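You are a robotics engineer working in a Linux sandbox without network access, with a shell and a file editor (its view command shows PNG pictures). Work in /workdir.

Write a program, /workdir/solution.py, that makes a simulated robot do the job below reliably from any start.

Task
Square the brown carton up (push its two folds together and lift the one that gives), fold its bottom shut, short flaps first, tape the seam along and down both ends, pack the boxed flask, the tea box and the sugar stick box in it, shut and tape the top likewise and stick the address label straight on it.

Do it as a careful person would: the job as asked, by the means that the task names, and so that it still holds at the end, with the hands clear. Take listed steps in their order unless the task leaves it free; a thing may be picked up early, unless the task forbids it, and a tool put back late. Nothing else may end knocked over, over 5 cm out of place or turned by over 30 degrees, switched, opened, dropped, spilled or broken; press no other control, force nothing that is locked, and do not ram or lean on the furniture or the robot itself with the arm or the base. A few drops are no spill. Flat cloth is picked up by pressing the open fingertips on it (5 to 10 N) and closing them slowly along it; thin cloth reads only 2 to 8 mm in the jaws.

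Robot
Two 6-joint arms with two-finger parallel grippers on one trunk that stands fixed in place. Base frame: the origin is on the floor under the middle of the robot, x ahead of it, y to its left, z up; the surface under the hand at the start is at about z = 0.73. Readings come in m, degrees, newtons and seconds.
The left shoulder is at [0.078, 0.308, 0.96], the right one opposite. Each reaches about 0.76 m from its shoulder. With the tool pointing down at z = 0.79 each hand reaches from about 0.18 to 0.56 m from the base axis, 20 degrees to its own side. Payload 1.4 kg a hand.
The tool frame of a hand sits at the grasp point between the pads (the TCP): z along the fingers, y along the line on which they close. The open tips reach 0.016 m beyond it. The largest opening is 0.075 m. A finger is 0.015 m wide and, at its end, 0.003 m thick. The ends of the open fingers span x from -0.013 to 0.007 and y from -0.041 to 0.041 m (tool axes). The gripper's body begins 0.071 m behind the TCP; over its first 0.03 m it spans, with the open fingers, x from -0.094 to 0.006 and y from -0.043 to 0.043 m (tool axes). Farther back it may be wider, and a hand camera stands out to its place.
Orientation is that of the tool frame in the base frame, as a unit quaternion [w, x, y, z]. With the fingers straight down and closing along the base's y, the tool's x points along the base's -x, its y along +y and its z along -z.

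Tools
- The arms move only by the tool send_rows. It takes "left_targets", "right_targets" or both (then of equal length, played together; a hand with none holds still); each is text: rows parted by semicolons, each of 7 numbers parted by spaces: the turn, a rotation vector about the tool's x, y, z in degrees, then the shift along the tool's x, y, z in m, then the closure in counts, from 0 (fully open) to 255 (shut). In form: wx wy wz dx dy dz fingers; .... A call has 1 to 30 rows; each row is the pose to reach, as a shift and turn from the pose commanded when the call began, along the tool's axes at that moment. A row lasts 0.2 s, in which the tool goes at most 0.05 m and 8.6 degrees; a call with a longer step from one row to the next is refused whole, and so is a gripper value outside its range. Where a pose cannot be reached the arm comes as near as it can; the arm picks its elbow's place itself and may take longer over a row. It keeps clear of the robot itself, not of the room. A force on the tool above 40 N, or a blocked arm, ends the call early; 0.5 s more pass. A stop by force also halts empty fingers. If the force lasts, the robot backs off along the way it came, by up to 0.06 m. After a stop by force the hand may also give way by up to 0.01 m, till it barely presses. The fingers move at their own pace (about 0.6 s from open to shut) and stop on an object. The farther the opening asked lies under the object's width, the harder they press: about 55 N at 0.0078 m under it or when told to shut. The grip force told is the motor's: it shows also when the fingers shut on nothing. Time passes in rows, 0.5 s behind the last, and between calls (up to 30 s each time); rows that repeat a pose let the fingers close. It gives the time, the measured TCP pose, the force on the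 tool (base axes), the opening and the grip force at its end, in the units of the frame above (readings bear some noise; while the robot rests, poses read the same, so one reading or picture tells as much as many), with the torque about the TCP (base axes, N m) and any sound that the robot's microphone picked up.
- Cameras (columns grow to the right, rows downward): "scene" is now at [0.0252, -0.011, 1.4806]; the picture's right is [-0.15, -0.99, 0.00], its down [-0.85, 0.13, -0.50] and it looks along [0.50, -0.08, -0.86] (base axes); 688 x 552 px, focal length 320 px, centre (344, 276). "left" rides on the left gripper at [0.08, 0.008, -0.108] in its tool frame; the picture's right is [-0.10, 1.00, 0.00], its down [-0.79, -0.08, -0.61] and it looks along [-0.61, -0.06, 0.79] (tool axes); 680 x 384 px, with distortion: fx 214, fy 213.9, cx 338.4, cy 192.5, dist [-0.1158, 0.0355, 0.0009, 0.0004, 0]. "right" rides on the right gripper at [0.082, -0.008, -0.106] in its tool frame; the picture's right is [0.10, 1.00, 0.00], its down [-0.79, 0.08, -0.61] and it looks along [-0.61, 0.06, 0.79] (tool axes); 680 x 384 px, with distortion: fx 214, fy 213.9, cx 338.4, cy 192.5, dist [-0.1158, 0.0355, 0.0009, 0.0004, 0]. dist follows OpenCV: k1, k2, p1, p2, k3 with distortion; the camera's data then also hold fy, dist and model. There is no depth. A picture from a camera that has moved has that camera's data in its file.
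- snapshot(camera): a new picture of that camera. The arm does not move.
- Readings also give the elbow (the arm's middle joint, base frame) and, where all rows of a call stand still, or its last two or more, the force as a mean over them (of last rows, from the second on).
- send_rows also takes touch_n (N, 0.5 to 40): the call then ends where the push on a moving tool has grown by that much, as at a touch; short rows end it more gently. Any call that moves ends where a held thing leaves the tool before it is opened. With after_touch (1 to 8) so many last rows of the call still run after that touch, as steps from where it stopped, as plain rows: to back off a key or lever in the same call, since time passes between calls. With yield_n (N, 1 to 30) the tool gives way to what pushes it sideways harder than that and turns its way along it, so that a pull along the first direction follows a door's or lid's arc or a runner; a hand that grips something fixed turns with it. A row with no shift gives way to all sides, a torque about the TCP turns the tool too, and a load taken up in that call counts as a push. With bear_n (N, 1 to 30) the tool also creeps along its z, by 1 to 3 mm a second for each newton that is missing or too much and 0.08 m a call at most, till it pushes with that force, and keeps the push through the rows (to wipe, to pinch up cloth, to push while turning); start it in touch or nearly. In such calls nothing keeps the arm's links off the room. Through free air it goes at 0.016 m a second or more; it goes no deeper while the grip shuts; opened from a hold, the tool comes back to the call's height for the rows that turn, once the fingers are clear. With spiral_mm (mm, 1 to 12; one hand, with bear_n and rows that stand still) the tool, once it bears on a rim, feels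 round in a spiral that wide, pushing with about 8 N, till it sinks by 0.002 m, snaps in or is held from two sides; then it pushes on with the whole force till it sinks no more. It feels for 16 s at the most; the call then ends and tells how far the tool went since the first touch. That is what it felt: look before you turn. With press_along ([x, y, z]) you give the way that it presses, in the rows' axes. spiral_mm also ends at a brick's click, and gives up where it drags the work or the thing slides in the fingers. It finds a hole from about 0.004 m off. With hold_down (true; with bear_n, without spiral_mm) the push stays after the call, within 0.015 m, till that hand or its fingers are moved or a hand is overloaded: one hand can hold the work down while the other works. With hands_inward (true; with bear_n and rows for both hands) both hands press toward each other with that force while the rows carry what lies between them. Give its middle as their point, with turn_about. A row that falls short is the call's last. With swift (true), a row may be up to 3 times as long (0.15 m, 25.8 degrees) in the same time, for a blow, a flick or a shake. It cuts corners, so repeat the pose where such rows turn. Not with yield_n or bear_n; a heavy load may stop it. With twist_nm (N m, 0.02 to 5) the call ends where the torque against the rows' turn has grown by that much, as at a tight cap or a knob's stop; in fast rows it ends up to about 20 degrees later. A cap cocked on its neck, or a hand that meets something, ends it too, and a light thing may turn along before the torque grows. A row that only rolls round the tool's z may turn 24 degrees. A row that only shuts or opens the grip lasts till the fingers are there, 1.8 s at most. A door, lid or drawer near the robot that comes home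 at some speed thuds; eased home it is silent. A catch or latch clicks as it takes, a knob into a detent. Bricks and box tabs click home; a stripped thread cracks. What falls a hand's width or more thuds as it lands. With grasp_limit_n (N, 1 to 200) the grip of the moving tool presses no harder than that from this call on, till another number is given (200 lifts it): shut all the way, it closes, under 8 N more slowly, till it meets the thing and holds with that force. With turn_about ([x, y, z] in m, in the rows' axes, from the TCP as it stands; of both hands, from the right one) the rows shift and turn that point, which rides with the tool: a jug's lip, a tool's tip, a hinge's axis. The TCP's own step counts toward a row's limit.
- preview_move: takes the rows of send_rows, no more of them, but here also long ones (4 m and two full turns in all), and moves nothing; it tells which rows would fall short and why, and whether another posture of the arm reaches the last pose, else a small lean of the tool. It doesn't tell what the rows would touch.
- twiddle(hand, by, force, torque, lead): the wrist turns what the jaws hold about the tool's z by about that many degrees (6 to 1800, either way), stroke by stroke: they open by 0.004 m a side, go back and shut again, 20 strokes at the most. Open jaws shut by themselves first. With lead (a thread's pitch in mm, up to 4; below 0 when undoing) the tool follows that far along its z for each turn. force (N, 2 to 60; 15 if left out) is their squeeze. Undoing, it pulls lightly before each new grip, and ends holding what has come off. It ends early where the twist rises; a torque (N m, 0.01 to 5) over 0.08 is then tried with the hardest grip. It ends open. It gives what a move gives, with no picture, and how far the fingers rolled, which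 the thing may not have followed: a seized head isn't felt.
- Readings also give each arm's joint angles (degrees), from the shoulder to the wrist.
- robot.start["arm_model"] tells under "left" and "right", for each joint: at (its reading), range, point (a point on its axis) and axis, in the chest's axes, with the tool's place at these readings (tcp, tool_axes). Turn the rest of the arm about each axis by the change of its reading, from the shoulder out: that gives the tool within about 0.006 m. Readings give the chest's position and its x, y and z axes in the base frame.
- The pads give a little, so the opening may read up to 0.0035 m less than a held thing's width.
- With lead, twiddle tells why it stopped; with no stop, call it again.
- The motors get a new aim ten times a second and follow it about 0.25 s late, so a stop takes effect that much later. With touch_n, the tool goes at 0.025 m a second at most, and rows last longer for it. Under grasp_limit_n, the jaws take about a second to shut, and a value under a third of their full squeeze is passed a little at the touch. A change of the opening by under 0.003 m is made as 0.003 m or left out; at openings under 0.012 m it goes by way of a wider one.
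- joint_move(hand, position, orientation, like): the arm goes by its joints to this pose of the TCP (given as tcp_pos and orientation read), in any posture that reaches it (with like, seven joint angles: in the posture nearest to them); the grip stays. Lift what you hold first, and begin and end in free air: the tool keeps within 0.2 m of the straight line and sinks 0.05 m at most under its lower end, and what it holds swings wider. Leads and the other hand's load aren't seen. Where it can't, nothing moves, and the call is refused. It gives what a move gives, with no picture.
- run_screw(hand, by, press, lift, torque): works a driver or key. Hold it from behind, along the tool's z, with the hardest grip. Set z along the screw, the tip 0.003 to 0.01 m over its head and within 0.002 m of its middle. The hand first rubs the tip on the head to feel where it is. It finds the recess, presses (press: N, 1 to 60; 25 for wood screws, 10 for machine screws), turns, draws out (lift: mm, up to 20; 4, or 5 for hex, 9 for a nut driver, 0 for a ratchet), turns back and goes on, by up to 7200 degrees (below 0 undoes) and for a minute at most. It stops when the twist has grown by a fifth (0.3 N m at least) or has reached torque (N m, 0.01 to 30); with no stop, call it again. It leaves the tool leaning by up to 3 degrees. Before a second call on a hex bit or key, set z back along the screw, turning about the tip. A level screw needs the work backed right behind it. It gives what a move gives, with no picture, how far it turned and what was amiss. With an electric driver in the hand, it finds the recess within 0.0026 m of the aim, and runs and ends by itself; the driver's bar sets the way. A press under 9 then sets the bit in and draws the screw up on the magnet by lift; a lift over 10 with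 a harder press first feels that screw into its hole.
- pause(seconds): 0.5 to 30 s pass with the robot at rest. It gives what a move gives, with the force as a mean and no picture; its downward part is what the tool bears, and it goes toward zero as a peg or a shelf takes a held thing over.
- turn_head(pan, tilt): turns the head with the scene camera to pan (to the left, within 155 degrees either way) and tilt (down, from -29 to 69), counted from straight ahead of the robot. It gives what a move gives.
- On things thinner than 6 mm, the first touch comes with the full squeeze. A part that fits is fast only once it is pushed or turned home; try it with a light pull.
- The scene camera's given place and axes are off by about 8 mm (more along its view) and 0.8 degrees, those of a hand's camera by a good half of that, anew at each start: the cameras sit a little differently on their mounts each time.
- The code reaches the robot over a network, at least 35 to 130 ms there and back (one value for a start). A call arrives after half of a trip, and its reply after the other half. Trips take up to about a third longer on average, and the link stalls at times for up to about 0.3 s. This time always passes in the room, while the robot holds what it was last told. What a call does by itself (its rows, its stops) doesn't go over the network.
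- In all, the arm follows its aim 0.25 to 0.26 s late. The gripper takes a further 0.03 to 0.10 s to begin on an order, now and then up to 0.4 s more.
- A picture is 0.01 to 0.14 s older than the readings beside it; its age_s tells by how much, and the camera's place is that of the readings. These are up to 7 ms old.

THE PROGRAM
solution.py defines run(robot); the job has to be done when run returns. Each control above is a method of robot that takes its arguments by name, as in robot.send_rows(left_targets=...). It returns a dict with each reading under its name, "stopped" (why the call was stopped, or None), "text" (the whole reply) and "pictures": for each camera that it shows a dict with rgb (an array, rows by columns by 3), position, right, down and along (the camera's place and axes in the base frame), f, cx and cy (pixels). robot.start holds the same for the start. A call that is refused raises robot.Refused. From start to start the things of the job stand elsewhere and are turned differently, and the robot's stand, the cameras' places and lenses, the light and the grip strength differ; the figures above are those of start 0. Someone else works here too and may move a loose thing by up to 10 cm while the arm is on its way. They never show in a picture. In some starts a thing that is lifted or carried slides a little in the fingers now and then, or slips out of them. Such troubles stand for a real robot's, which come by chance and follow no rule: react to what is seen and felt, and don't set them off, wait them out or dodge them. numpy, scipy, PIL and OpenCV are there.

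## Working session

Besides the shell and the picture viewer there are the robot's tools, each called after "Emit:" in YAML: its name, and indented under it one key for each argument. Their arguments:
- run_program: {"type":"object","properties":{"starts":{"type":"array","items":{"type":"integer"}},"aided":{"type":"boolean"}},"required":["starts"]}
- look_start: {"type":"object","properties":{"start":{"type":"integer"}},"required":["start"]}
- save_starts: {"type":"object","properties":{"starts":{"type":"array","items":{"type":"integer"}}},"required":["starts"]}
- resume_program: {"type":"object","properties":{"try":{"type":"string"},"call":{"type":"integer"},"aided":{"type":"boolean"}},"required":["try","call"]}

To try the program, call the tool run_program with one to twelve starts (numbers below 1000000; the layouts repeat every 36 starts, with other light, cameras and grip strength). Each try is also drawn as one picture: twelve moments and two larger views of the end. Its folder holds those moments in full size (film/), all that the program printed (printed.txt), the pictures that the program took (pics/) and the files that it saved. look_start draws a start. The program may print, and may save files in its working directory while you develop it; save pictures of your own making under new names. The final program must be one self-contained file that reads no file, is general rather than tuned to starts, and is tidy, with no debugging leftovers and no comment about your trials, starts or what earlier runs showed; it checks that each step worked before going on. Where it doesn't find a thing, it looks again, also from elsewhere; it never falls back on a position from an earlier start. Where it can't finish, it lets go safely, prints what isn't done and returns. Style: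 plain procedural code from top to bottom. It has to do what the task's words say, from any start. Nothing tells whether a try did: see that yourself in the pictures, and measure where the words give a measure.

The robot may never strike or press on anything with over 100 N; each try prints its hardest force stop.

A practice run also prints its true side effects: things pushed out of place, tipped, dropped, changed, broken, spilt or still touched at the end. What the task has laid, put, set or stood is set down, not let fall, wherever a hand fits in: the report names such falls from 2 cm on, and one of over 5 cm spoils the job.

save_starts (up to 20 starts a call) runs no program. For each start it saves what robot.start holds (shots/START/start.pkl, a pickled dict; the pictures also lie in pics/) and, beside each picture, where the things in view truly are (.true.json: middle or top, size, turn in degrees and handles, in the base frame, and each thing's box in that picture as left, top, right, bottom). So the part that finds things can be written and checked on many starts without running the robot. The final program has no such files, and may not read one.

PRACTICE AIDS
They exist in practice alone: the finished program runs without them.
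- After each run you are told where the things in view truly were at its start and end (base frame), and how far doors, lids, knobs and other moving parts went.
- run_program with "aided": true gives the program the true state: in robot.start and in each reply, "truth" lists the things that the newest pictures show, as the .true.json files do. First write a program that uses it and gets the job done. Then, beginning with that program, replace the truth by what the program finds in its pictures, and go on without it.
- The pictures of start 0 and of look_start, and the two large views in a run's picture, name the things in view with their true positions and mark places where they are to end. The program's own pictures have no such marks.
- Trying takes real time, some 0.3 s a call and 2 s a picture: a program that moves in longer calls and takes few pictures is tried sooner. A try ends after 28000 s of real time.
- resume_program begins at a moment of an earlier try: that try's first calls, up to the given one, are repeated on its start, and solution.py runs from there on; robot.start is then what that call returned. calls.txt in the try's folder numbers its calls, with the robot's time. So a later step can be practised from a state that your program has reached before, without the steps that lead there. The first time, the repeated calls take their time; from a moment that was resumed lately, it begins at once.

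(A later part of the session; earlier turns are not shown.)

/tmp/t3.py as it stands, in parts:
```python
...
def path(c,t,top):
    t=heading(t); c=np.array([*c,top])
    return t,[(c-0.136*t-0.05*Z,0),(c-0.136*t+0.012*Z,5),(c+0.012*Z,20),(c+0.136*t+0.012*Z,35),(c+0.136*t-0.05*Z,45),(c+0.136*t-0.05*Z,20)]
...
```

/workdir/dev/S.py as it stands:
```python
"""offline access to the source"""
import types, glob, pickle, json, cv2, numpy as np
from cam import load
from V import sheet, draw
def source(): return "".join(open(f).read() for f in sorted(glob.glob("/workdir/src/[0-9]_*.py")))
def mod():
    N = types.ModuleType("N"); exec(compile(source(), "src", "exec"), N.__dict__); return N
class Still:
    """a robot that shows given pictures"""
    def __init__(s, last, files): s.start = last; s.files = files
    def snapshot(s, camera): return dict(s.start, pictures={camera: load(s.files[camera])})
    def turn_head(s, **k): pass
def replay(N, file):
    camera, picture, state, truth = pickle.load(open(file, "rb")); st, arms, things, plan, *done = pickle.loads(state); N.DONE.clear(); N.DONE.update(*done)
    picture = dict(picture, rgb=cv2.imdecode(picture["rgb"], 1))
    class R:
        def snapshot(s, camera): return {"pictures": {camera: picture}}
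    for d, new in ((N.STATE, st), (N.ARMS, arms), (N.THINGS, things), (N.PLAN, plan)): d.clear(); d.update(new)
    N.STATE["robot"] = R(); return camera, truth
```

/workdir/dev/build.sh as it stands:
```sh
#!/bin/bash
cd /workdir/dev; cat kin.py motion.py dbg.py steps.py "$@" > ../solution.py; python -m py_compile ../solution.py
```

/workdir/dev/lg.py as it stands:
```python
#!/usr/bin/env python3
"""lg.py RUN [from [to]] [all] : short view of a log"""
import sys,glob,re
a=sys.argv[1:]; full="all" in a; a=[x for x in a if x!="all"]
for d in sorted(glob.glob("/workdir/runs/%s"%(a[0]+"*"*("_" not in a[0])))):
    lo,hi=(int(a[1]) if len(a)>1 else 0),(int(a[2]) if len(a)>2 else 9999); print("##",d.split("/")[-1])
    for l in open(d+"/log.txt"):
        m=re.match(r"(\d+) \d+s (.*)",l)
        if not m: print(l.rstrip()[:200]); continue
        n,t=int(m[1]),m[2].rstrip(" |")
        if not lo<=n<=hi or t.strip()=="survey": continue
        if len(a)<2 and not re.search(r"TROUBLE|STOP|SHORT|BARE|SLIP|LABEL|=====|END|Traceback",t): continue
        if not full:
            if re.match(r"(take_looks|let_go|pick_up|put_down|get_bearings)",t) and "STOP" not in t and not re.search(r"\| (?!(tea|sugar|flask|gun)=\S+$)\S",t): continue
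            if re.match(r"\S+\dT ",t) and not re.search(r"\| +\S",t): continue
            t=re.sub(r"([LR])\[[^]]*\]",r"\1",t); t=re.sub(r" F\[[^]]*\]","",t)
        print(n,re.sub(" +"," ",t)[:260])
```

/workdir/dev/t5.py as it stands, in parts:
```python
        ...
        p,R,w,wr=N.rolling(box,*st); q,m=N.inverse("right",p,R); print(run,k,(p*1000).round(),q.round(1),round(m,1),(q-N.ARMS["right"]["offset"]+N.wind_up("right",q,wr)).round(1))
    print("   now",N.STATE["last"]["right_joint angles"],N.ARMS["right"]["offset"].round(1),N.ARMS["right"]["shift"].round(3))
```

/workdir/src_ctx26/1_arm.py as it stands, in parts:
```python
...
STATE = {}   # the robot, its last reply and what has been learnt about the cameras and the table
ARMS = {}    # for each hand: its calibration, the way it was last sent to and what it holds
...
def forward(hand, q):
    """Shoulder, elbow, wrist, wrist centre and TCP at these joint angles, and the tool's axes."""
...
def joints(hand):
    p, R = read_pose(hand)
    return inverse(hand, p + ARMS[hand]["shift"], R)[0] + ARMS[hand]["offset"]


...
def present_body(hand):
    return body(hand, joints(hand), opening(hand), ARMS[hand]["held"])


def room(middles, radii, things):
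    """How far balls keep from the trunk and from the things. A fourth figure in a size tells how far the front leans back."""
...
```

```bash
cd /workdir && python3 dev/lg.py 146_start205 0 500 all | head -110; cat dev/overlay.py
```

```text
## 146_start205
279 ===== 3 shut and tape the bottom real 529s
280  carton prepare:2459 bottom up 0.88 [471,-149] 62 sh-2 err [5,-3] 0
281  survey [gun 0.73 [672,-565] 135] [flask 0.74 [256,417] 90 err [-2,2] 1] [tea 0.72 [373,363] 80 err [-2,1] -1] [sugar 0.77 [497,312] -18 err [-1,1] -0]
281  plan gun back=[400,-473]8(0.8) gun=[420,-500]65(0.8) shut upright=[455,-190]5(0.8) tape upright=[460,-170]55(0.6) shut bottom up=[395,-150]5(0.8) tape bottom up=[460,-150]60(0.8) pack=[400,-60]35(0.8) on end=[410,-110]0(0.8) lift=[480,-170]46(0.4) 0.7s
282  carton missing_tape:2086 bottom up 0.88 [471,-149] 62 sh-2 err [5,-3] 0
283  BARE 10
284 missing_tape:2088T |R[648,-242,959] e[0,0,2] r1 F[0,0,1] o75.0 | kb=90 fb=90 lb=90 lw=87
285  BARE 2
286 missing_tape:2090T |R[200,-558,1017] e[0,2,-3] r0 F[1,-2,1] o75.0
288 draw:1222T |R[638,-540,854] e[-1,-1,2] r0 F[-7,2,-2] o0.0
289 draw:1223 |R[642,-540,822] e[2,-1,5] r0 F[0,0,1] o0.0
290 draw:1225 |R[639,-538,802] e[0,1,0] r0 F[0,0,7] o0.0
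291 draw:1226 |R[361,-441,747] e[-67,33,-55] r17 F[3,-2,-2] o0.0 | gun=[642,-570,759,109,0] rb=90
292 draw:1227 |R[422,-471,844] e[-6,3,-8] r1 F[-3,1,-1] o0.0
293 draw:1229T |R[198,-557,1020] e[-2,3,0] r1 F[0,2,-3] o75.0
294  survey [gun 0.74 [631,-563] 111]
295 lead_gun:1290T |R[634,-612,829] e[-2,-2,0] r0 F[-2,1,-1] o75.0 | pen=[873,-686,805,-152,91]
296 lead_gun:1291 |R[642,-615,795] e[-1,-1,1] r0 F[-4,3,1] o75.0
297 lead_gun:1293 |R[676,-628,777] e[2,-1,5] r1 F[-2,2,3] o75.0
298 lead_gun:1294 |R[681,-627,779] e[6,-1,20] r2 F[-1,-1,4] o52.7
300 lead_gun:1295 |R[444,-576,755] e[0,0,-4] r0 F[0,0,-1] o0.0 | gun=[584,-555,759,84,0] pencil=[821,-684,819,-29,83] pen=[847,-728,805,91,97]
301 lead_gun:1299 |R[420,-513,801] e[0,0,-2] r1 F[2,-2,-2] o29.9
302 lead_gun:1300T |R[200,-561,1017] e[0,-1,-3] r0 F[-1,2,-3] o75.0
303  survey [gun 0.79 [579,-549] 85]
304 lead_gun:1290T |R[576,-598,832] e[0,-3,3] r0 F[-1,0,0] o75.0 | pencil=[876,-715,819,150,96] pen=[873,-686,805,-152,91]
305 lead_gun:1291 |R[580,-603,796] e[1,-2,4] r1 F[-2,2,0] o75.0
306 lead_gun:1293 |R[590,-622,765] e[0,3,3] r0 F[-6,4,4] o75.0
307 lead_gun:1294 |R[594,-625,761] e[4,1,2] r1 F[2,-1,1] o33.8
308 lead_gun:1295 |R[451,-579,763] e[6,-4,4] r2 F[3,0,1] o30.1 | gun=[465,-512,763,64,9] pencil=[821,-684,819,-29,83] pen=[847,-728,805,91,97]
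309 lead_gun:1299 |R[438,-521,814] e[-1,2,-5] r1 F[1,-1,0] o60.3 | gun=[468,-512,759,63,0] pen=[824,-715,805,29,83]
310 lead_gun:1300T |R[202,-559,1019] e[2,1,-1] r0 F[2,-4,3] o75.0
311  survey [gun 0.79 [461,-509] 67 err [-7,3] 4]
312 pick_up:1110T |R[455,-565,816] e[-2,-1,0] r0 F[2,-1,0] o75.0 | pen=[847,-728,805,91,97]
313  find [gun 0.83 [473,-500] 63 err [5,12] 0]
314 pick_up:1119 |R[456,-564,799] e[-1,-1,3] r1 F[2,-2,0] o75.0
315 pick_up:1121 |R[456,-563,756] e[-1,1,0] r0 F[-6,4,1] o75.0
316 pick_up:1127 |R[457,-563,756] e[0,1,0] r0 F[-1,1,0] o21.9 | gun=[463,-511,759,68,0]
317 pick_up:1133 |R[457,-562,822] e[0,1,-9] r1 F[0,0,-5] o21.9 | gun=[464,-512,823,68,0]
319 put_down:1144T |R[414,-554,828] e[0,0,-3] r1 F[3,-1,-3] o21.9 | gun=[423,-504,831,66,0] pen=[824,-715,805,29,83]
321 put_down:1148 |R[413,-557,777] e[-1,-2,6] r1 F[1,-1,-2] o21.9 | gun=[422,-505,780,66,1]
322 put_down:1152 |R[413,-557,756] e[-2,-3,4] r1 F[-1,0,0] o21.9 | gun=[420,-505,760,66,1]
323 put_down:1156 |R[412,-556,758] e[-3,-1,2] r0 F[-2,1,0] o46.7
324 put_down:1157 |R[411,-554,825] e[-3,1,-1] r1 F[-4,3,-1] o46.7
325 shift_gun:1311T |R[201,-561,1019] e[1,-1,-1] r0 F[-1,2,-2] o74.7
326  survey [gun 0.80 [416,-501] 68 err [-5,5] 1]
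327  carton hold_sealed:2104 bottom up 0.88 [471,-149] 62 sh-2 err [5,-3] 0
328  carton slide_to:1377 bottom up 0.88 [471,-149] 62 sh-2 err [5,-3] 0
329 drag:1366T |R[435,-154,989] e[1,0,2] r0 F[-6,-3,-3] o74.7
331 through:1359 |R[436,-154,950] e[1,0,-1] r1 F[2,0,1] o74.7
332 through:1359 |R[432,-155,933] e[-2,-1,-4] r0 F[-4,-2,5] o74.7
333 through:1359 |R[382,-159,932] e[-10,-5,-4] r2 F[5,1,7] o75.0 | in=[418,-151,911,-28,0]
334 through:1359 |R[390,-157,998] e[-2,-2,2] r1 F[-1,-1,-1] o74.7
335 slide_to:1384T |R[201,-556,1020] e[1,4,0] r0 F[3,-4,2] o74.7
336  carton slide_to:1385 bottom up 0.87 [421,-153] 62 sh-5 err [3,-3] 0
337 hold_sealed:2108T |L[335,-107,973] e[-1,1,-1] r0 F[0,2,-1] o43.7
338 hold_sealed:2109 |L[334,-105,933] e[-1,3,-5] r1 F[-2,3,18] o43.7
339  carton hold_sealed:2110 bottom up 0.86 [422,-153] 62 sh-2 err [4,-2] -0
340 pick_up:1110T |L e[-1,3,-5] r1 F[-3,3,18] o43.7 |R[411,-557,817] e[-2,-1,1] r0 F[-5,5,0] o74.7
341  find [gun 0.86 [416,-494] 66 err [-5,12] -1]
342 pick_up:1119 |L e[-1,3,-5] r1 F[-3,2,16] o43.7 |R[412,-556,797] e[-1,0,1] r0 F[0,-1,1] o74.7
343 pick_up:1121 |L e[-1,3,-5] r1 F[-3,2,17] o43.7 |R[414,-557,756] e[0,-1,0] r0 F[-1,2,2] o74.7
344 pick_up:1127 |L e[-1,3,-5] r1 F[-2,3,16] o43.7 |R[415,-557,756] e[1,-1,0] r1 F[0,1,1] o21.9
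345 pick_up:1133 |L e[-1,3,-5] r1 F[-2,3,16] o43.7 |R[413,-555,823] e[0,1,-8] r1 F[-1,1,-5] o21.9 | gun=[418,-504,820,69,4]
346  find [sugar 0.00 ]
346  find [tea 0.00 ]
346  find [flask 0.00 ]
347 start_strip:1999T |L e[-1,3,-5] r1 F[-2,3,16] o43.7 |R[607,-250,1068] e[5,-4,-7] r1 F[7,-3,-2] o21.9 | gun=[625,-264,1011,66,95]
348  SLIP [-3,0,-8] -4.9 err[-4,2,4] tilt 89.3 err[-6,-1,1] tilt 94.2 true 95
349 start_strip:2001 |L e[-1,3,-5] r1 F[-4,3,18] o43.7 |R[596,-233,1051] e[3,-1,-7] r1 F[3,0,-3] o21.9 | gun=[612,-252,995,126,90]
350 meet_wall:1979 |L e[-1,3,-5] r1 F[-2,3,17] o43.7 |R[572,-223,1059] e[-4,-1,2] r0 F[5,-2,-3] o21.9 ro[-133,-3,-58] | gun=[588,-242,1005,40,91]
351 meet_wall:1981 |L e[-1,3,-5] r1 F[-2,3,18] o43.7 |R[569,-220,1059] e[-7,1,2] r1 F[5,-3,-3] o21.9 ro[-124,-1,-57] | gun=[586,-240,1005,99,91]
352 meet_wall:1981 |L e[-1,3,-5] r1 F[-4,3,18] o43.7 |R[568,-220,1060] e[-8,1,3] r2 F[3,-1,-6] o21.9 ro[-123,-1,-56] | gun=[586,-240,1006,94,91]
353 meet_wall:1981 |L e[-1,3,-5] r1 F[-3,3,17] o43.7 |R[569,-219,1059] e[-8,1,2] r2 F[6,-4,-3] o21.9 ro[-121,0,-57] | gun=[587,-240,1005,98,91]
354 meet_wall:1987 |L e[-1,3,-5] r1 F[-3,3,17] o43.7 |R[555,-211,1097] e[-4,-1,3] r0 F[5,-4,-6] o21.9 ro[-119,1,-22] | gun=[578,-234,1045,-17,91] rip,rip
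355 mount_edge:2017 |L e[-1,3,-5] r1 F[-3,3,17] o43.7 |R[516,-189,1122] e[-31,15,8] r9 F[3,-1,-1] o21.9 ro[-54,5,7] | gun=[532,-205,1069,122,92] rip
356 mount_edge:2022 |L e[-1,3,-5] r1 F[-3,3,18] o43.7 |R[470,-172,1123] e[-13,2,-9] r4 F[0,0,1] o21.9 ro[-34,-8,4] | gun=[491,-191,1076,-28,90] rip
357 run_strip:2031 |L e[-1,3,-5] r1 F[-2,3,17] o43.7 |R[478,-173,1124] e[-13,-1,-8] r3 F[-4,1,-1] o21.9 ro[-42,-5,4] | gun=[499,-192,1076,-31,90]
358 run_strip:2031 |L e[-1,3,-5] r1 F[-2,3,17] o43.7 |R[484,-172,1124] e[-14,1,-8] r3 F[-5,0,-3] o21.9 ro[-47,-1,4] | gun=[505,-192,1076,-31,90]
359 run_strip:2031 |L e[-1,3,-5] r1 F[-3,3,17] o43.7 |R[491,-173,1124] e[-12,2,-8] r3 F[-5,0,-3] o21.9 ro[-54,2,5] | gun=[512,-192,1076,-30,90] rip
360 run_strip:2031 |L e[-1,3,-5] r1 F[-3,2,18] o43.7 |R[496,-174,1124] e[-12,4,-8] r3 F[-3,0,-1] o21.9 ro[-60,2,5] | gun=[517,-192,1076,-29,90]
361 run_strip:2031 |L e[-1,3,-5] r1 F[-3,3,18] o43.7 |R[500,-178,1124] e[-13,4,-8] r3 F[-6,1,-3] o21.9 ro[-64,1,5] | gun=[521,-196,1076,-28,90]
362 run_strip:2031 |L e[-1,3,-5] r1 F[-3,3,18] o43.7 |R[505,-181,1124] e[-13,4,-8] r3 F[-2,2,-1] o21.9 ro[-70,1,5] | gun=[526,-199,1076,-27,90] rip
363 run_strip:2031 |L e[-1,3,-5] r1 F[-3,3,17] o43.7 |R[509,-185,1124] e[-13,4,-8] r3 F[-2,1,-2] o21.9 ro[-75,0,5] | gun=[531,-202,1076,-27,90]
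364 run_strip:2031 |L e[-1,3,-5] r1 F[-4,2,17] o43.7 |R[515,-188,1125] e[-13,4,-7] r4 F[-5,2,-4] o21.9 ro[-81,0,5] | gun=[535,-205,1076,-29,90]
365 run_strip:2031 |L e[-1,3,-5] r1 F[-3,2,18] o43.7 |R[521,-191,1125] e[-12,4,-7] r3 F[-5,2,-4] o21.9 ro[-88,0,6] | gun=[542,-209,1076,-28,90]
366 run_strip:2031 |L e[-1,3,-5] r1 F[-2,2,17] o43.7 |R[526,-193,1125] e[-13,4,-7] r3 F[-2,1,-2] o21.9 ro[-94,0,6] | gun=[547,-211,1076,-27,90] rip
367 run_strip:2031 |L e[-1,3,-5] r1 F[-3,3,17] o43.7 |R[532,-196,1125] e[-12,4,-7] r3 F[-2,1,-2] o21.9 ro[-100,1,6] | gun=[553,-214,1076,-27,90]
368 run_strip:2035 |L e[-1,2,-5] r1 F[-2,4,18] o43.7 |R[486,-173,1124] e[-10,2,-8] r3 F[2,0,4] o21.9 ro[-51,-2,5] | gun=[508,-194,1077,-32,90] rip
369 run_strip:2036 |L e[-1,2,-5] r1 F[-2,3,16] o43.7 |R[455,-157,1123] e[-11,0,-9] r3 F[-3,1,-2] o21.9 ro[-16,-3,4] | gun=[476,-178,1077,-33,89] rip
370 run_strip:2038 |L[395,29,989] e[-1,-1,-1] r0 F[4,-2,1] o0.0 |R e[-11,1,-9] r3 F[0,-1,1] o21.9
371 run_strip:2041 |R[365,-108,1119] e[-10,0,-10] r3 F[1,0,4] o21.9 ro[33,-2,1] | gun=[396,-131,1081,-30,89] rip,rip
372 run_strip:2041 |R[309,-75,1107] e[-8,0,-9] r3 F[1,-1,3] o21.9 ro[57,2,0] | gun=[345,-99,1078,-28,89] rip
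373 run_strip:2041 |R[245,-42,1091] e[-6,-2,-10] r2 F[1,0,3] o21.9 ro[96,3,-2] | gun=[283,-68,1070,-27,89] rip,rip
374 steady:1926 |L[442,-80,956] e[-1,1,5] r0 F[2,-1,1] o0.0 |R e[-7,-2,-10] r2 F[1,0,2] o21.9
375 steady:1927 |L[437,-76,935] e[-6,5,-1] r2 F[0,0,6] o0.0 |R e[-7,-2,-10] r2 F[1,1,1] o21.9
376 steady:1930 |L[437,-77,932] e[-6,3,-4] r2 F[-2,3,12] o0.0 |R e[-7,-2,-10] r2 F[0,0,1] o21.9
377 end_strip:2054 |L e[-5,4,-3] r2 F[-2,1,12] o0.0 |R[225,-33,1085] e[-5,-2,-7] r3 F[1,0,-1] o21.9 ro[109,3,-2] | gun=[264,-58,1066,-26,89]
378 end_strip:2054 |L e[-5,4,-3] r1 F[-1,2,12] o0.0 |R[210,-28,1069] e[-11,0,-24] r6 F[0,0,-4] o21.9 ro[130,-6,-21] | gun=[247,-53,1047,-28,86]
379 end_strip:2055 |L e[-5,3,-3] r1 F[-1,0,12] o0.0 |R[206,-26,1038] e[6,-14,-5] r5 F[-2,2,-3] o21.9 ro[113,-10,-36] | in=[424,-156,911,-26,0] gun=[242,-54,1023,-30,88] rip
380 end_strip:2059 |L e[-5,3,-3] r1 F[-1,0,12] o0.0 |R[209,-22,1041] e[7,-14,-7] r5 F[-2,-1,-7] o21.9 ro[113,-5,-33] | gun=[245,-50,1026,-30,88]
381 end_strip:2059 |L e[-4,3,-3] r1 F[-1,1,11] o0.0 |R[210,-21,1049] e[7,-15,-6] r5 F[-3,-1,-7] o21.9 ro[112,-4,-26] | gun=[245,-49,1033,-30,88]
382 end_strip:2059 |L e[-4,3,-3] r1 F[-1,1,11] o0.0 |R[210,-20,1054] e[7,-14,-7] r5 F[-4,-2,-7] o21.9 ro[113,-4,-21] | gun=[246,-49,1038,-30,88]
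383 end_strip:2059 |L e[-4,3,-3] r1 F[-1,0,12] o0.0 |R[210,-20,1061] e[7,-14,-6] r5 F[-3,-2,-7] o21.9 ro[112,-4,-13] | gun=[246,-48,1046,-30,88]
384 end_strip:2063 |L e[-4,3,-3] r1 F[0,0,12] o0.0 |R[209,-20,1014] e[6,-14,-5] r5 F[-4,1,-3] o21.9 ro[114,-3,-60] | gun=[246,-49,999,-30,88] rip
385 end_strip:2064 |L e[-4,3,-3] r1 F[-1,1,11] o0.0 |R[262,-45,1046] e[5,-10,-3] r5 F[-3,4,-2] o21.9 ro[113,6,-62] | in=[431,-157,911,-25,0] gun=[291,-68,1014,-29,89] snap
386 end_strip:2065 |L e[-4,3,-3] r1 F[0,1,11] o0.0 |R[232,-31,1079] e[-3,-4,-4] r0 F[-2,-2,-9] o21.9 ro[161,8,-34] | gun=[259,-51,1044,-27,90]
387 end_strip:2066 |L e[-4,3,-3] r1 F[-1,1,12] o0.0 |R[258,-51,1156] e[-4,-4,-3] r1 F[-3,-1,-9] o21.9 ro[161,2,37] | gun=[281,-66,1115,-27,90]
388 run_strip:2046 |L[388,35,989] e[2,-1,-1] r0 F[3,-1,2] o0.0 |R e[-4,-3,-3] r0 F[-1,0,-6] o21.9
389 put_down:1144T |R[412,-559,822] e[-1,-1,-1] r1 F[-2,3,-4] o21.9 | gun=[419,-508,822,66,1]


# ================================================================ debug overlay
import sys, os, pickle, time, traceback, base64, zlib
DBG = {"calls": 0, "truth": {}, "told": {}, "ang": "", "n": 0}
LOGF = open("log.txt", "w")
os.makedirs("dbg", exist_ok=True)
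NAMES = {"boxed flask": "flask", "tea box": "tea", "sugar stick box": "sugar", "red tape gun": "gun", "label feeder": "feeder", "address label": "label",
         "brown carton": "C", "brown carton inside": "in"}


def log(*words):
    LOGF.write(("%d %.0fs " % (DBG["calls"], STATE["last"]["time_s"] if "last" in STATE else 0)) + " ".join(str(w) for w in words).replace(", ", ",") + "\n")
    LOGF.flush()


def mm(v):
    return (np.asarray(v) * 1000).round().astype(int).tolist()


class Spy:
    def __init__(s, robot):
        s.robot, s.start, s.Refused = robot, robot.start, robot.Refused
        s.note(robot.start)

    def note(s, r):
        for t in r.get("truth", []) or []:
            DBG["truth"][NAMES.get(t["name"], t["name"].replace("brown carton ", ""))] = dict(t, call=DBG["calls"])

    def __getattr__(s, name):
        def call(**k):
            DBG["calls"] += 1
            r = getattr(s.robot, name)(**k)
            s.note(r)
            for key in r:
                if "out of reach" in key:
                    log("SHORT", where(), key[:5], r[key][:110])
            if r.get("heard"):
                DBG["heard"] = DBG.get("heard", "") + " " + str(r["heard"])
            if name == "snapshot":
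                DBG["pic"] = r["pictures"][k["camera"]]
                if KEEP:
                    cv2.imwrite("dbg/%03d_%s_%s.jpg" % (DBG["calls"], k["camera"], DBG.get("tag") or where().split(":")[0]), np.asarray(DBG["pic"]["rgb"])[:, :, ::-1], [1, 92])
            return r
        return call


def where():
    f = sys._getframe(1)
    while f.f_code.co_name in ("move", "both", "travel", "rest", "roll", "follow", "call", "look", "logged", "snap", "survey", "find_carton", "find", "check", "accept_carton", "glance", "__getattr__") and f.f_back:
        f = f.f_back
    return "%s:%d" % (f.f_code.co_name, f.f_lineno)


def changes():
    s, T = "", DBG["truth"]
    for n, t in T.items():
        if "now" in t or t["call"] != DBG["calls"] or (n == "C" and "in" in T and T["in"]["call"] == DBG["calls"] and STATE["form"] in RIM):
            continue
        v = np.r_[np.array(t.get("centre", t.get("top"))) * 1000, t.get("yaw", 0), t.get("tilt", 0)]
        if n == "in" and STATE["form"] not in RIM:
            continue
        if n in DBG["told"] and np.abs(v - DBG["told"][n]).max() > 3.5:
            s += " %s=%s" % (n, v.round().astype(int).tolist())
        if n not in DBG["told"] or np.abs(v - DBG["told"][n]).max() > 3.5:
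            DBG["told"][n] = v
    for n, t in sorted(T.items()):
        if "now" in t and n not in ("back wall", "right wall") and t["call"] == DBG["calls"]:
            k = ("k" if "back" in n else n[0]) + n.split()[1][0]
            if abs(t["now"] - DBG["told"].get(k, 0)) > 2.5:
                DBG["told"][k] = t["now"]
                s += " %s=%d" % (k, t["now"])
    return s


def snap(camera="scene", tag=None):
    DBG["tag"] = tag
    STATE["robot"].snapshot(camera=camera)
    DBG["tag"] = None


_follow = follow


def follow(paths, **k):
    at, trouble = where(), None
    if sys._getframe(2).f_code.co_name == "travel":
        at += "T"
    try:
        _follow(paths, **k)
    except Trouble as e:
        trouble = e
    s = at
    for h in HANDS:
        if h in paths or ARMS[h]["way"][3].any():
            dev = np.linalg.norm(rotvec(read_pose(h)[1] @ ARMS[h]["aim"][1].T))
            s += " |%s%s e%s r%.0f%s F%s o%.1f" % (h[0].upper(), mm(pose(h)[0]) if h in paths else "", mm(lag(h)), skew(h), " D%.1f" % dev if dev > 17 else "", np.round(STATE["last"][h + "_wrist_force"]).astype(int).tolist(), 1000 * opening(h))
    if "right" in paths and sys._getframe(2).f_code.co_name == "roll":
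        s += " ro%s" % mm(roller_on(sys._getframe(2).f_locals["box"]))
    log(s, "|" + changes(), DBG.pop("heard", ""), "STOP %s" % trouble if trouble else "")
    if trouble or at.split(":")[0] in SNAP:
        snap("scene", at.replace(":", "_"))
    if trouble:
        raise trouble


_look = look


def look(camera="scene"):
    state = pickle.dumps(({k: dict(v, pictures=None) if k == "last" else v for k, v in STATE.items() if k != "robot"}, ARMS, THINGS, PLAN, DONE))
    view = _look(camera)
    picture = dict(DBG["pic"], rgb=cv2.imencode(".png", np.asarray(DBG["pic"]["rgb"]))[1])
    pickle.dump((camera, picture, state, {n: t for n, t in DBG["truth"].items() if t["call"] == DBG["calls"]}), open("dbg/look_%03d.pkl" % DBG["calls"], "wb"))
    return view


_find = find


def find(name, view, tipped=False):
    seen = _find(name, view, tipped)
    t, s = DBG["truth"].get(name), ""
    if tipped and not seen:
        return seen
    if seen:
        s = "%s %.0f" % (mm(THINGS[name][0][:2]), THINGS[name][1]) + " TIPPED" * tipped
        if name == "gun" and (STATE["attitude"][0] or t and t["tilt"] > 8):
            s += " %s/%s" % (STATE["attitude"], t and (t["tilt"], t["centre"][2]))
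    if seen and t and t["call"] == DBG["calls"]:
        s += " err %s %.0f" % (mm(THINGS[name][0][:2] - t["centre"][:2]), wrap(THINGS[name][1] - t["yaw"] - 90 * (name in ("feeder", "leaflet")), 180))
    old = DBG.get("f" + name)
    DBG["f" + name] = THINGS.get(name) if seen else None
    if not seen or old is None or apart(old, THINGS[name]) > 0.008 or sys._getframe(1).f_code.co_name == "pick_up":
        DBG["finds"] = DBG.get("finds", "") + " [%s %.2f %s]" % (name, seen, s)
    if sys._getframe(1).f_code.co_name not in ("survey", "<listcomp>", "find_either_way") and DBG.get("finds"):
        log("  find", DBG.pop("finds", ""))
    return seen


_survey = survey


def survey(*needed, **k):
    try:
        return _survey(*needed, **k)
    finally:
        log("  survey", DBG.pop("finds", ""), changes())


_accept_carton, _match_carton, _bare_length, _find_label = accept_carton, match_carton, bare_length, find_label


def match_carton(view, form, folds, wide):
    found = _match_carton(view, form, folds, wide)
    if wide:
        DBG["wide"] = DBG.get("wide", "") + " %s:%.2f" % (form, found[0])
    return found


def accept_carton(match, form, x):
    try:
        return _accept_carton(match, form, x)
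    finally:
        t, s = DBG["truth"].get("in"), ""
        if t and t["call"] == DBG["calls"] and form in RIM:
            s = "err %s %.0f" % (mm(x[:2] - t["top"][:2]), wrap(x[2] - t["yaw"] - 90, 180))
        log("  carton", where(), form, "%.2f" % match, mm(x[:2]), "%.0f" % x[2], "sh%.0f" % x[3], s, DBG.pop("wide", ""), changes())


def bare_length(*a):
    length = _bare_length(*a)
    log("  BARE", mm(length))
    return length


def find_label(*a):
    label, match = _find_label(*a)
    t = DBG["truth"].get("label")
    log("  LABEL %.2f" % match, mm(label[0][:2]), "%.0f" % label[1], "true %s %.0f" % (mm(t["centre"]), t["yaw"]) if t else "")
    return label, match


_note_slip = note_slip


def note_slip():
    try:
        _note_slip()
    finally:
        (p, R), t, s = pose("right"), DBG["truth"].get("gun"), ""
        for _, spot, grip in (FOR_TAPING, ARMS["right"]["grasp"]):
            s += " err%s tilt %.1f" % (mm(p + R @ grip.T @ (0.029 * Z - spot) - (t["centre"] if t else 0)), np.degrees(np.arccos((R @ grip.T)[2, 2])))
        log("  SLIP", mm(spot - HANDLE), "%.1f" % rotvec(grip @ FOR_TAPING[2].T)[1], s, "true", t and t["tilt"])


_make_plan = make_plan


def make_plan(*a):
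    STATE["scores"], t = {}, time.time()
    zones = _make_plan(*a)
    log("  plan", *["%s=%s%d(%.1f)" % (n, mm(p[0][:2]), p[1], STATE["scores"][n]) for n, p in PLAN.items() if n in STATE["scores"] and DBG.get("p" + n) is not p and not DBG.update({"p" + n: p})], "%.1fs" % (time.time() - t))
    return zones


_calibrate_arm = calibrate_arm


def calibrate_arm(hand, *a):
    try:
        _calibrate_arm(hand, *a)
    finally:
        log("  calib", hand, ARMS[hand]["offset"].round(1).tolist(), mm(ARMS[hand]["shift"]), mm(STATE["mount"][hand]))


_check = check


def check(worked, complaint):
    if not worked:
        log("TROUBLE", where(), complaint)
        snap("scene", "trouble")
    _check(worked, complaint)


class Done(Exception):
    pass


def checkpoint(name, extra=None):
    state = {k: v for k, v in STATE.items() if k not in ("robot", "last")}
    pickle.dump((state, ARMS, THINGS, PLAN, DONE), open("dbg/ck_%d.pkl" % DBG["calls"], "wb"))
    log("=====", name, "real %.0fs" % (time.time() - T0))


def logged(number, name, step):
    def logged():
        if number > UNTIL:
            raise Done()
        checkpoint("%d %s" % (number, name), number)
        step()
    return logged


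ATTEMPTS = TRIES
STEPS = [(name, logged(number, name, step), done) for number, (name, step, done) in enumerate(STEPS)]
_run, _begin, T0 = run, begin, time.time()


def begin(robot):
    _begin(robot)
    if RESUME:
        state, arms, things, plan, done = pickle.loads(zlib.decompress(base64.b64decode(RESUME[1])))
        DBG["calls"] = RESUME[0]
        THINGS.clear()
        STATE.update(state), [ARMS[h].update(arms[h]) for h in HANDS], THINGS.update(things), PLAN.update(plan)
        DONE.update(done)


def run(robot):
    try:
        if "experiment" in globals():
            robot = Spy(robot)
            begin(robot)
            experiment(robot)
        else:
            _run(Spy(robot))
    except Done:
        pass
    except Exception:
        log("Traceback", [(f.name, f.lineno) for f in traceback.extract_tb(sys.exc_info()[2])], repr(sys.exc_info()[1]))
        print(traceback.format_exc()[-100:])
    log("END real %.0fs" % (time.time() - T0))
```

```bash
cd /workdir && python3 dev/lg.py 146_start205 389 450 all | head -60; ls runs/146_start205/dbg/*.jpg | tail -12; tail -5 runs/146_start205/calls.txt | cut -c1-400
```

```text
## 146_start205
389 put_down:1144T |R[412,-559,822] e[-1,-1,-1] r1 F[-2,3,-4] o21.9 | gun=[419,-508,822,66,1]
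390  find [sugar 0.75 [497,312] -19 err [-1,1] -1]
390  find [tea 0.72 [373,363] 80 err [-2,1] -1]
390  find [flask 0.72 [263,417] 84 err [5,2] -5]
391 put_down:1148 |R[413,-558,766] e[0,-1,3] r1 F[-4,6,-3] o21.9 | gun=[421,-505,768,65,1]
392 put_down:1152 |R[414,-559,756] e[1,-1,12] r1 F[-2,3,5] o21.9 | gun=[421,-505,760,65,1]
393 put_down:1156 |R[413,-559,756] e[0,-2,8] r0 F[0,1,1] o46.7
394 put_down:1157 |R[411,-556,814] e[-2,1,-3] r1 F[0,1,-1] o46.7
395 shut_and_tape:2130T |L[200,559,1019] e[0,-1,-1] r0 F[1,1,0] o75.0
396 shut_and_tape:2130T |R[201,-561,1021] e[1,-1,1] r1 F[0,0,1] o74.7
397  carton missing_tape:2086 bottom up 0.87 [436,-161] 65 sh-1 err [5,-3] 0
398  BARE 0
399 missing_tape:2088T |R[615,-248,959] e[-2,-4,2] r1 F[-3,2,0] o74.7
400  BARE 2
401 missing_tape:2090T |R[202,-562,1021] e[2,-2,1] r1 F[1,1,0] o74.7
401 ===== 4 lay it on its end real 794s
402  carton prepare:2459 bottom up 0.87 [436,-161] 65 sh-1 err [5,-3] 0
403  survey [flask 0.74 [256,417] 90 err [-2,2] 1]
403  plan lift=[476,-181]65(0.3) 0.8s
404  carton lay_on_end:1659 bottom up 0.87 [436,-161] 65 sh-1 err [5,-3] 0
405 lay_on_end:1667T |L[363,3,901] e[1,2,-3] r1 F[-2,1,2] o75.0
406 SHORT lay_on_end:1667 right row 11 (row 11: the arm would meet the robot's body; short by 0.031 m and 4.0 degrees)
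407 SHORT lay_on_end:1667 right row 1 (row 1: the arm would meet the robot's body; short by 0.022 m and 4.0 degrees)
407 lay_on_end:1667T |R[286,-249,945] e[16,-37,29] r8 F[0,0,0] o74.7
408 let_go:1199 |L[339,56,937] e[-1,0,-1] r0 F[1,0,-4] o75.0
409 SHORT let_go:1199 right row 4 (row 4: the arm would meet the robot's body; short by 0.015 m and 0.0 degrees)
409 let_go:1199 |R[286,-249,946] e[48,17,-51] r0 F[1,0,0] o74.7
410 stand_back:2518T |L[201,560,1020] e[1,0,0] r1 F[0,-1,0] o75.0
412 SHORT stand_back:2518 right row 1 (row 1: the arm would meet the robot's body; short by 0.046 m and 4.0 degrees)
413 SHORT stand_back:2518 right row 1 (row 1: the arm would meet the robot's body; short by 0.036 m and 5.0 degrees)
414 SHORT stand_back:2518 right row 1 (row 1: the arm would meet the robot's body; short by 0.036 m and 5.0 degrees)
415 SHORT stand_back:2518 right row 1 (row 1: the arm would meet the robot's body; short by 0.045 m and 7.0 degrees)
416 SHORT stand_back:2518 right row 1 (row 1: the arm would meet the robot's body; short by 0.044 m and 7.0 degrees)
417 SHORT stand_back:2518 right row 1 (row 1: the arm would meet the robot's body; short by 0.041 m and 7.0 degrees)
418 SHORT stand_back:2518 right row 1 (row 1: the arm would meet the robot's body; short by 0.042 m and 7.0 degrees)
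419 SHORT stand_back:2518 right row 1 (row 1: the arm would meet the robot's body; short by 0.043 m and 7.0 degrees)
420 SHORT stand_back:2518 right row 1 (row 1: the arm would meet the robot's body; short by 0.043 m and 7.0 degrees)
420 stand_back:2518T |R[286,-249,946] e[86,311,-74] r55 F[0,0,0] o74.7
421 SHORT let_go:1199 right row 4 (row 4: the arm would meet the robot's body; short by 0.015 m and 0.0 degrees)
421 let_go:1199 |R[286,-249,946] e[48,17,-52] r0 F[0,0,1] o74.7
423 SHORT stand_back:2518 right row 1 (row 1: the arm would meet the robot's body; short by 0.043 m and 4.0 degrees)
424 SHORT stand_back:2518 right row 1 (row 1: the arm would meet the robot's body; short by 0.039 m and 5.0 degrees)
425 SHORT stand_back:2518 right row 1 (row 1: the arm would meet the robot's body; short by 0.036 m and 5.0 degrees)
426 SHORT stand_back:2518 right row 1 (row 1: the arm would meet the robot's body; short by 0.047 m and 7.0 degrees)
427 SHORT stand_back:2518 right row 1 (row 1: the arm would meet the robot's body; short by 0.042 m and 7.0 degrees)
428 SHORT stand_back:2518 right row 1 (row 1: the arm would meet the robot's body; short by 0.04 m and 7.0 degrees)
429 SHORT stand_back:2518 right row 1 (row 1: the arm would meet the robot's body; short by 0.04 m and 7.0 degrees)
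430 SHORT stand_back:2518 right row 1 (row 1: the arm would meet the robot's body; short by 0.047 m and 7.0 degrees)
431 SHORT stand_back:2518 right row 1 (row 1: the arm would meet the robot's body; short by 0.044 m and 7.0 degrees)
431 stand_back:2518T |R[286,-249,946] e[86,311,-74] r55 F[0,0,0] o74.7
432  carton recognise_carton:974 bottom up 0.87 [436,-161] 66 sh-1 err [5,-3] 1 upright:0.89 bottom up:0.87 on end:0.77
432 ===== 4 lay it on its end real 823s
433  carton prepare:2459 bottom up 0.87 [436,-161] 66 sh-1 err [5,-3] 1
434  plan lift=[476,-201]65(0.3) 0.8s
435  carton lay_on_end:1659 bottom up 0.88 [436,-161] 65 sh-1 err [5,-3] 0
436 lay_on_end:1667T |L[362,2,906] e[1,1,2] r0 F[1,0,2] o75.0
438 SHORT lay_on_end:1667 right row 1 (row 1: the arm would meet the robot's body; short by 0.036 m and 6.0 degrees)
439 SHORT lay_on_end:1667 right row 1 (row 1: the arm would meet the robot's body; short by 0.025 m and 4.0 degrees)
439 lay_on_end:1667T |R[286,-249,945] e[16,-36,29] r8 F[1,0,0] o74.7
runs/146_start205/dbg/592_scene_recognise_carton.jpg
runs/146_start205/dbg/593_scene_prepare.jpg
runs/146_start205/dbg/594_scene_prepare.jpg
runs/146_start205/dbg/595_scene_lay_on_end.jpg
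runs/146_start205/dbg/624_scene_recognise_carton.jpg
runs/146_start205/dbg/625_scene_prepare.jpg
runs/146_start205/dbg/626_scene_prepare.jpg
runs/146_start205/dbg/627_scene_lay_on_end.jpg
runs/146_start205/dbg/656_scene_recognise_carton.jpg
runs/146_start205/dbg/657_scene_prepare.jpg
runs/146_start205/dbg/658_scene_prepare.jpg
runs/146_start205/dbg/659_scene_lay_on_end.jpg
670 1087.8 s send_rows
671 1088.7 s send_rows
672 1089.5 s send_rows
673 1090.3 s send_rows
674 1091.2 s send_rows
```

View /workdir/runs/146_start205/film.png

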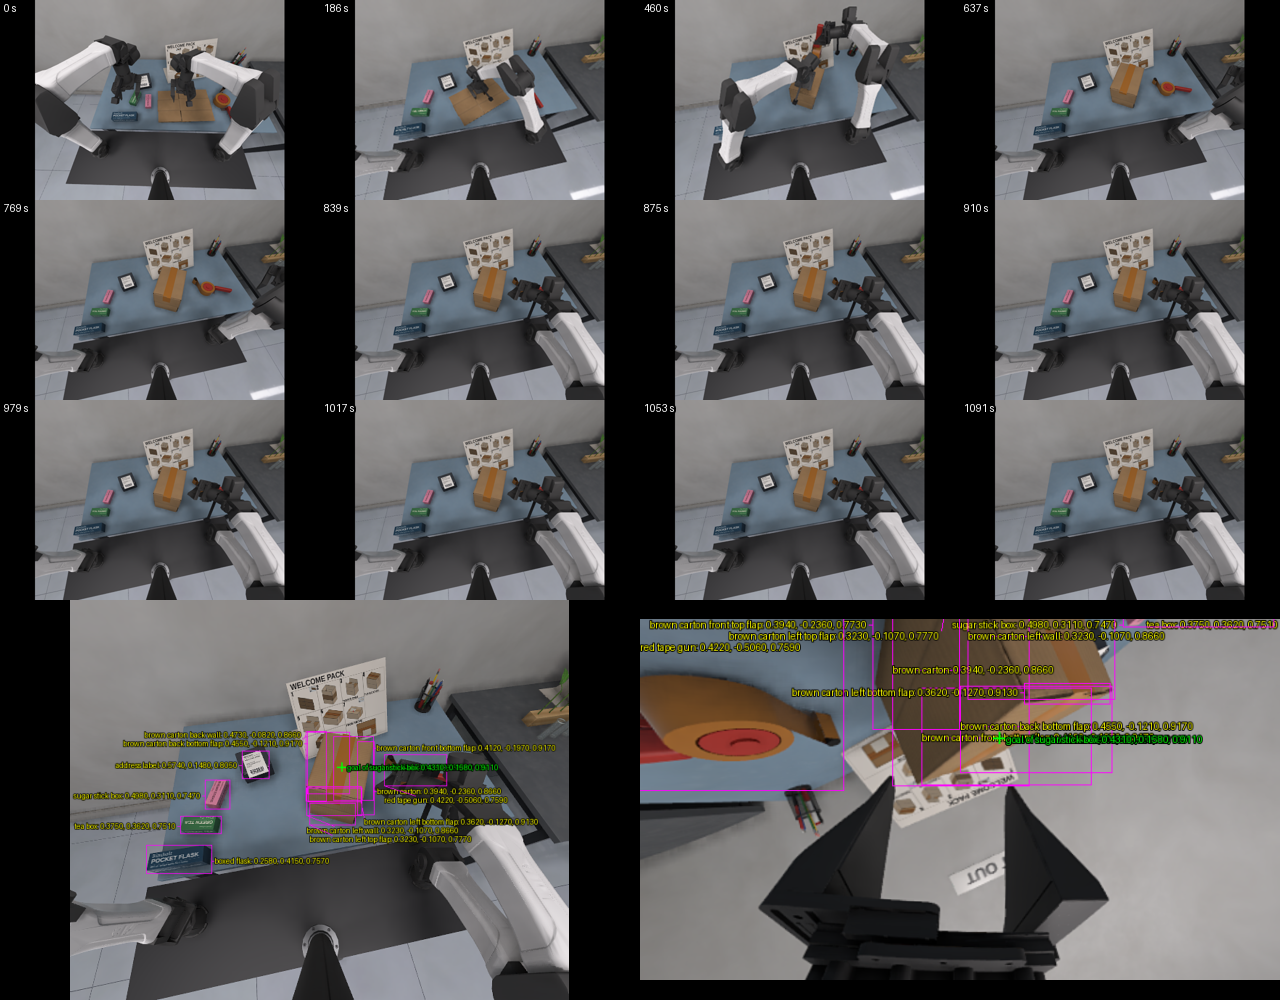

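```bash
cd /workdir && sed -n 170,303p src/4_erect.py; cat > /tmp/t2.py <<'EOF'
import sys; sys.path.insert(0, "/workdir/dev")
from S import *
np.set_printoptions(precision=3, suppress=True)
N = mod()
replay(N, "/workdir/runs/146_start205/dbg/look_432.pkl")
q = N.joints("right"); print("q", q, N.STATE["last"]["right_joint angles"], N.ARMS["right"]["offset"], N.ARMS["right"]["shift"])
pts, R = N.forward("right", q); print(pts, R, sep="\n")
m, r = N.present_body("right"); print(np.c_[m, r]); print(N.room(m, r, []))
for t in N.TRUNK:
    T0 = N.TRUNK; N.TRUNK = [t]; print(t, N.room(m, r, [])); N.TRUNK = T0
print({k: v for k, v in N.STATE["last"].items() if k not in ("pictures", "truth", "text")})
EOF
python3 /tmp/t2.py
```

```text
def standing_ease(form, start, goal, things, first=0):
    """How well the right hand can stand the carton up, and its best swing for that."""
    stages = ((0, 34, 0, 0, 0, 0.045, 0.05), (0, 34, 0, 0), (42, 42, 42, 0.4), (64, 64, 64, 1, 0.008), (78, 66, 66, 1), (90, 54, 88, 1, 0.02, 0.035, WIDE))[first:]
    return max((ease("right", [standing_up(form, start, goal, swing, *stage) for stage in stages], things) - abs(swing - 20) / 300, swing)
               for swing in (0, 10, 20, 35, 50, 62))


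def clasping(hand, place, out, rise=0.0, push=0.0):
    """Shut fingertips low on a side wall of the lying carton."""
    (depth, width, _), side = LYING[STATE["form"]], SIDE[hand]
    R, outward = tool(place[1] - 68 * side, 45, -90 * side), side * heading(place[1] + 90)
    tip = on_table(*place[0][:2]) + (FLAP + 0.052 - depth / 2) * heading(place[1]) + (width / 2 + 0.004 + out) * outward + (0.02 + rise) * Z
    return way(tip - R @ TIP, R, 0.0, -push * outward, tip)


def shift_lying(start, goal):
    """Slides the lying carton between both hands to where the right hand can stand it up, and returns how it then lies."""
    form, things = STATE["form"], obstacles("carton")

    def at(part, *stage):
        return lambda hand: clasping(hand, blend(start, roomy, part), *stage)

    PLAN.pop("lying", None)
    roomy = choose("lying", *start[0][:2], start[1], (0, -10, 10), lambda place: 0.3 + clear(carton_at(form, place), things, 0.08),
                   lambda place: 0.3 + min(ease(hand, [clasping(hand, place, 0), clasping(hand, place, 0.05, 0.04)], things) for hand in HANDS),
                   lambda place: standing_ease(form, place, goal, things)[0])
    for hand in HANDS:
        travel(hand, at(0, 0.06, 0.05)(hand))
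    confirm_carton()
    both(at(0, 0.025), speed=0.08)
    trim(*HANDS)
    both(*[at(part, 0, 0, 3) for part in (0, 0.5, 1)], at(1, 0), at(1, 0.06, 0.05), speed=0.05, spin=20)
    note_carton(form, roomy)
    rest(*HANDS)
    return find_carton()


def stand_up(goal):
    """Pinches the upper near flap and stands the carton on its far end. `goal` has the yaw of the way it tips."""
    form, start = STATE["form"], find_carton()
    if standing_ease(form, start, goal, obstacles("carton"))[0] < -0.35:
        start = shift_lying(start, goal)
    swing = standing_ease(form, start, goal, obstacles("carton"))[1]

    def at(*stage):
        return standing_up(form, start, goal, swing, *stage)

    travel("right", at(0, 34, 0, 0, 0, 0.045, 0.05))
    confirm_carton()
    move("right", at(0, 34, 0, 0, 0, 0, 0.05), *[at(0, 34, 5, 0, 0, 0, 0.014)] * 3, at(22, 34, 27, 0, 0, 0, 0.014), speed=0.1, grasp_limit_n=15)
    move("right", at(22, 34, 30, 0))
    check(opening("right") > 0.0015, "the flap isn't in the jaws")
    move("right", at(34, 34, 34, 0.1, 0.004), at(42, 42, 42, 0.4, 0.012), at(55, 55, 55, 0.8, 0.012), at(64, 64, 64, 1, 0.008), speed=0.12, spin=30)
    move("right", at(66, 66, 66, 1, -0.002), at(78, 66, 66, 1, -0.002), speed=0.06, spin=25)
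    note_carton(*(("bottom up", goal) if form == "lying" else ("upright", (goal[0], goal[1] + 90))))
    move("right", *[at(78, 66, 72, 1, 0, 0, 0.02)] * 2, at(84, 64, 84, 1, 0, 0, 0.03), at(90, 62, 92, 1, 0, 0, 0.04),
         at(90, 62, 86, 1, 0, 0, WIDE), at(90, 54, 88, 1, 0.02, 0.035, WIDE), speed=0.06)
    rest("right")
    recognise_carton()


def stand_bottom_up():
    prepare()
    stand_up(PLAN["shut bottom up"])


HIGH_HOLD = ((0, 0.045, 0.035), (0, 0, 0.035, 3))
LOW_HOLD = ((0, 0.028, 0.005), (0, 0, 0, 5))
TIPPING = ((10, 0, 0.005, 5), (25, 0, 0.005, 5), (45, 0, 0.005, 5), (60, 0, 0.025, 5), (90, 0, 0.062, 5))


def pivot(start, goal, k):
    """The spot under the pinch at the near end of the bottom-up carton, and the way to its far end, toward which it is tipped by `k`."""
    first, last = on_table(*start[0][:2]) + 0.1 * heading(start[1] + 90), goal[0] + 0.04 * heading(goal[1])
    return first + (last - first) * min(k / 70, 1), np.interp(k, (25, 70), (start[1] - 90, goal[1]))


def swept(start, goal):
    """Footprints of the lower part of the carton on its way."""
    stages = [(*pivot(start, goal, k), ahead) for k, ahead in ((15, 0.204), (30, 0.176), (50, 0.14), (70, 0.13))]
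    return [(near + (ahead - 0.03) / 2 * heading(yaw), yaw, (ahead + 0.03, 0.177, 0.08)) for near, yaw, ahead in stages]


def tumbling(hand, start, goal, k, out=0.0, rise=0.0, push=0.0):
    """A hand's outer finger on a long wall at that pinch."""
    side, (near, yaw) = SIDE[hand], pivot(start, goal, k)
    outward = side * heading(yaw + 90)
    R = turn(Z, yaw) @ turn(Y, np.interp(k, (0, 90), (22, 84) if side > 0 else (44, 76)) - 90) @ turn(X, -side * 42) @ tool(0, 90)
    tip = near + (0.2235 * sin(k) + 0.128 * cos(k) + rise) * Z + (0.0885 + out) * outward
    return way(tip - R @ [-0.003, side * WIDE / 2, 0.016], R, WIDE, -push * outward + 0.4 * Z * (k > 0), tip)


def tumbling_ease(start, goal, stages, things):
    return min(ease(hand, [tumbling(hand, start, goal, *stage) for stage in stages], things) for hand in HANDS)


def lay_on_end():
    """Lifts the near end of the bottom-up carton between both hands till it hangs, and sets it down on its far end.
    Where the hands have no room for that, they first slide it by a higher hold, or by its top."""
    prepare()
    start, roomy, goal = find_carton(), PLAN["lift"], PLAN["on end"]
    if tumbling_ease(start, start, HIGH_HOLD, obstacles("carton")) < 0:
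        start = slide_to(roomy)

    def at(*stage, place=None):
        return lambda hand: tumbling(hand, place or start, goal, *stage)

    for hand in HANDS:
        travel(hand, at(*HIGH_HOLD[0])(hand))
    confirm_carton()
    if apart(start, roomy) > 0.01:
        both(at(0, 0.015, 0.035), at(*HIGH_HOLD[1]), at(*HIGH_HOLD[1], place=blend(start, roomy, 0.5)),
             *[at(0, out, 0.035, push, place=roomy) for out, push in ((0, 3), (0, 0), (0.04, 0))], speed=0.05)
        note_carton("bottom up", roomy, SHUT)
        start = find_carton()
    both(at(*LOW_HOLD[0]), at(0, 0.015), speed=0.12, grasp_limit_n=200)
    trim(*HANDS)
    both(at(*LOW_HOLD[1]), speed=0.06)
    both(*[at(*stage) for stage in TIPPING], speed=0.08, spin=30)
    STATE["last"] = STATE["robot"].pause(seconds=1.5)
    both(at(90, 0, -0.006, 5), speed=0.05)
    untrim(*HANDS)
    both(at(90), at(90, 0.02), at(90, 0.05, 0.03), speed=0.1)
    note_carton("on end", goal)
    rest(*HANDS)
    recognise_carton()


def stand_upright():
    prepare()
    stand_up((PLAN["pack"][0], PLAN["pack"][1] - 90))


q [ -9.666 -56.057 156.431  25.143  65.573  17.087] [-9.2, -54.2, 0.0, 156.4, 22.4, 65.6, 14.3] [-0.319 -1.764 -0.045  2.759  0.024  2.77 ] [ 0.008  0.006 -0.015]
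[[ 0.088 -0.297  0.945]
 [-0.128 -0.26   1.093]
 [ 0.12  -0.303  1.108]
 [ 0.179 -0.313  1.065]
 [ 0.286 -0.249  0.946]]
[[-0.6   -0.003  0.8  ]
 [ 0.374  0.883  0.283]
 [-0.707  0.469 -0.529]]
[[-0.128 -0.26   1.093  0.042]
 [-0.079 -0.269  1.096  0.042]
 [-0.029 -0.277  1.099  0.042]
 [ 0.021 -0.286  1.102  0.042]
 [ 0.07  -0.294  1.105  0.042]
 [ 0.12  -0.303  1.108  0.042]
 [ 0.179 -0.313  1.065  0.042]
 [ 0.205 -0.317  1.101  0.042]
 [ 0.292 -0.216  0.962  0.011]
 [ 0.277 -0.225  0.98   0.02 ]
 [ 0.264 -0.236  0.999  0.03 ]
 [ 0.293 -0.282  0.927  0.011]
 [ 0.278 -0.291  0.945  0.02 ]
 [ 0.264 -0.302  0.964  0.03 ]
 [ 0.279 -0.286  1.014  0.028]
 [ 0.231 -0.255  1.01   0.026]
 [ 0.231 -0.3    0.987  0.026]
 [ 0.265 -0.277  1.05   0.026]
 [ 0.265 -0.321  1.027  0.026]
 [ 0.216 -0.3    1.04   0.038]
 [ 0.18  -0.312  1.064  0.04 ]
 [ 0.152 -0.25   0.946  0.022]
 [ 0.177 -0.267  0.979  0.015]]
0.01954412363613612
(array([0.04, 0.  , 0.73]), 0, (0.256, 0.86, 0.14)) 0.05404816114210511
(array([0.  , 0.  , 0.73]), 0, (0.14, 0.14, 0.8)) 0.1570895032458235
(array([0.06, 0.3 , 0.73]), 0, (0.1, 0.1, 0.28)) 0.4795762777747584
(array([ 0.06, -0.3 ,  0.73]), 0, (0.1, 0.1, 0.28)) 0.01954412363613612
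{'stopped': None, 'time_s': 803.5, 'left_tcp_pos': [0.1965, 0.5643, 1.0225], 'left_orientation': [0.177, -0.363, 0.912, 0.076], 'left_wrist_force': [-0.3, 0.4, -0.7], 'left_moment': [0.02, -0.01, -0.04], 'left_opening': 0.075, 'left_grasp_force': 0.1, 'left_joint angles': [-63.9, -4.3, 0.0, 99.2, 64.0, 82.9, -19.1], 'left_elbow': [0.0599, 0.2999, 1.2228], 'right_tcp_pos': [0.2854, -0.2573, 0.9606], 'right_orientation': [0.446, 0.081, 0.867, 0.207], 'right_wrist_force': [-0.3, 0.1, -0.2], 'right_moment': [0.04, 0.03, -0.03], 'right_opening': 0.0747, 'right_grasp_force': 0.0, 'right_joint angles': [-9.2, -54.2, 0.0, 156.4, 22.4, 65.6, 14.3], 'right_elbow': [-0.1318, -0.2689, 1.1139], 'right hand out of reach, approached as far as the arm can': "row 1 (row 1: the arm would meet the robot's body; short by 0.044 m and 7.0 degrees)", "right joints allow a turn about the tool's z of": [110.0, 0.0], 'chest position': [0.0001, 0.0004, 0.96], 'chest axes': [[1.0, 0.0, 0.0], [0.0, 1.0, 0.0], [0.0, 0.0, 1.0]], 'head pan, tilt': [-10.0, 62.1]}
```

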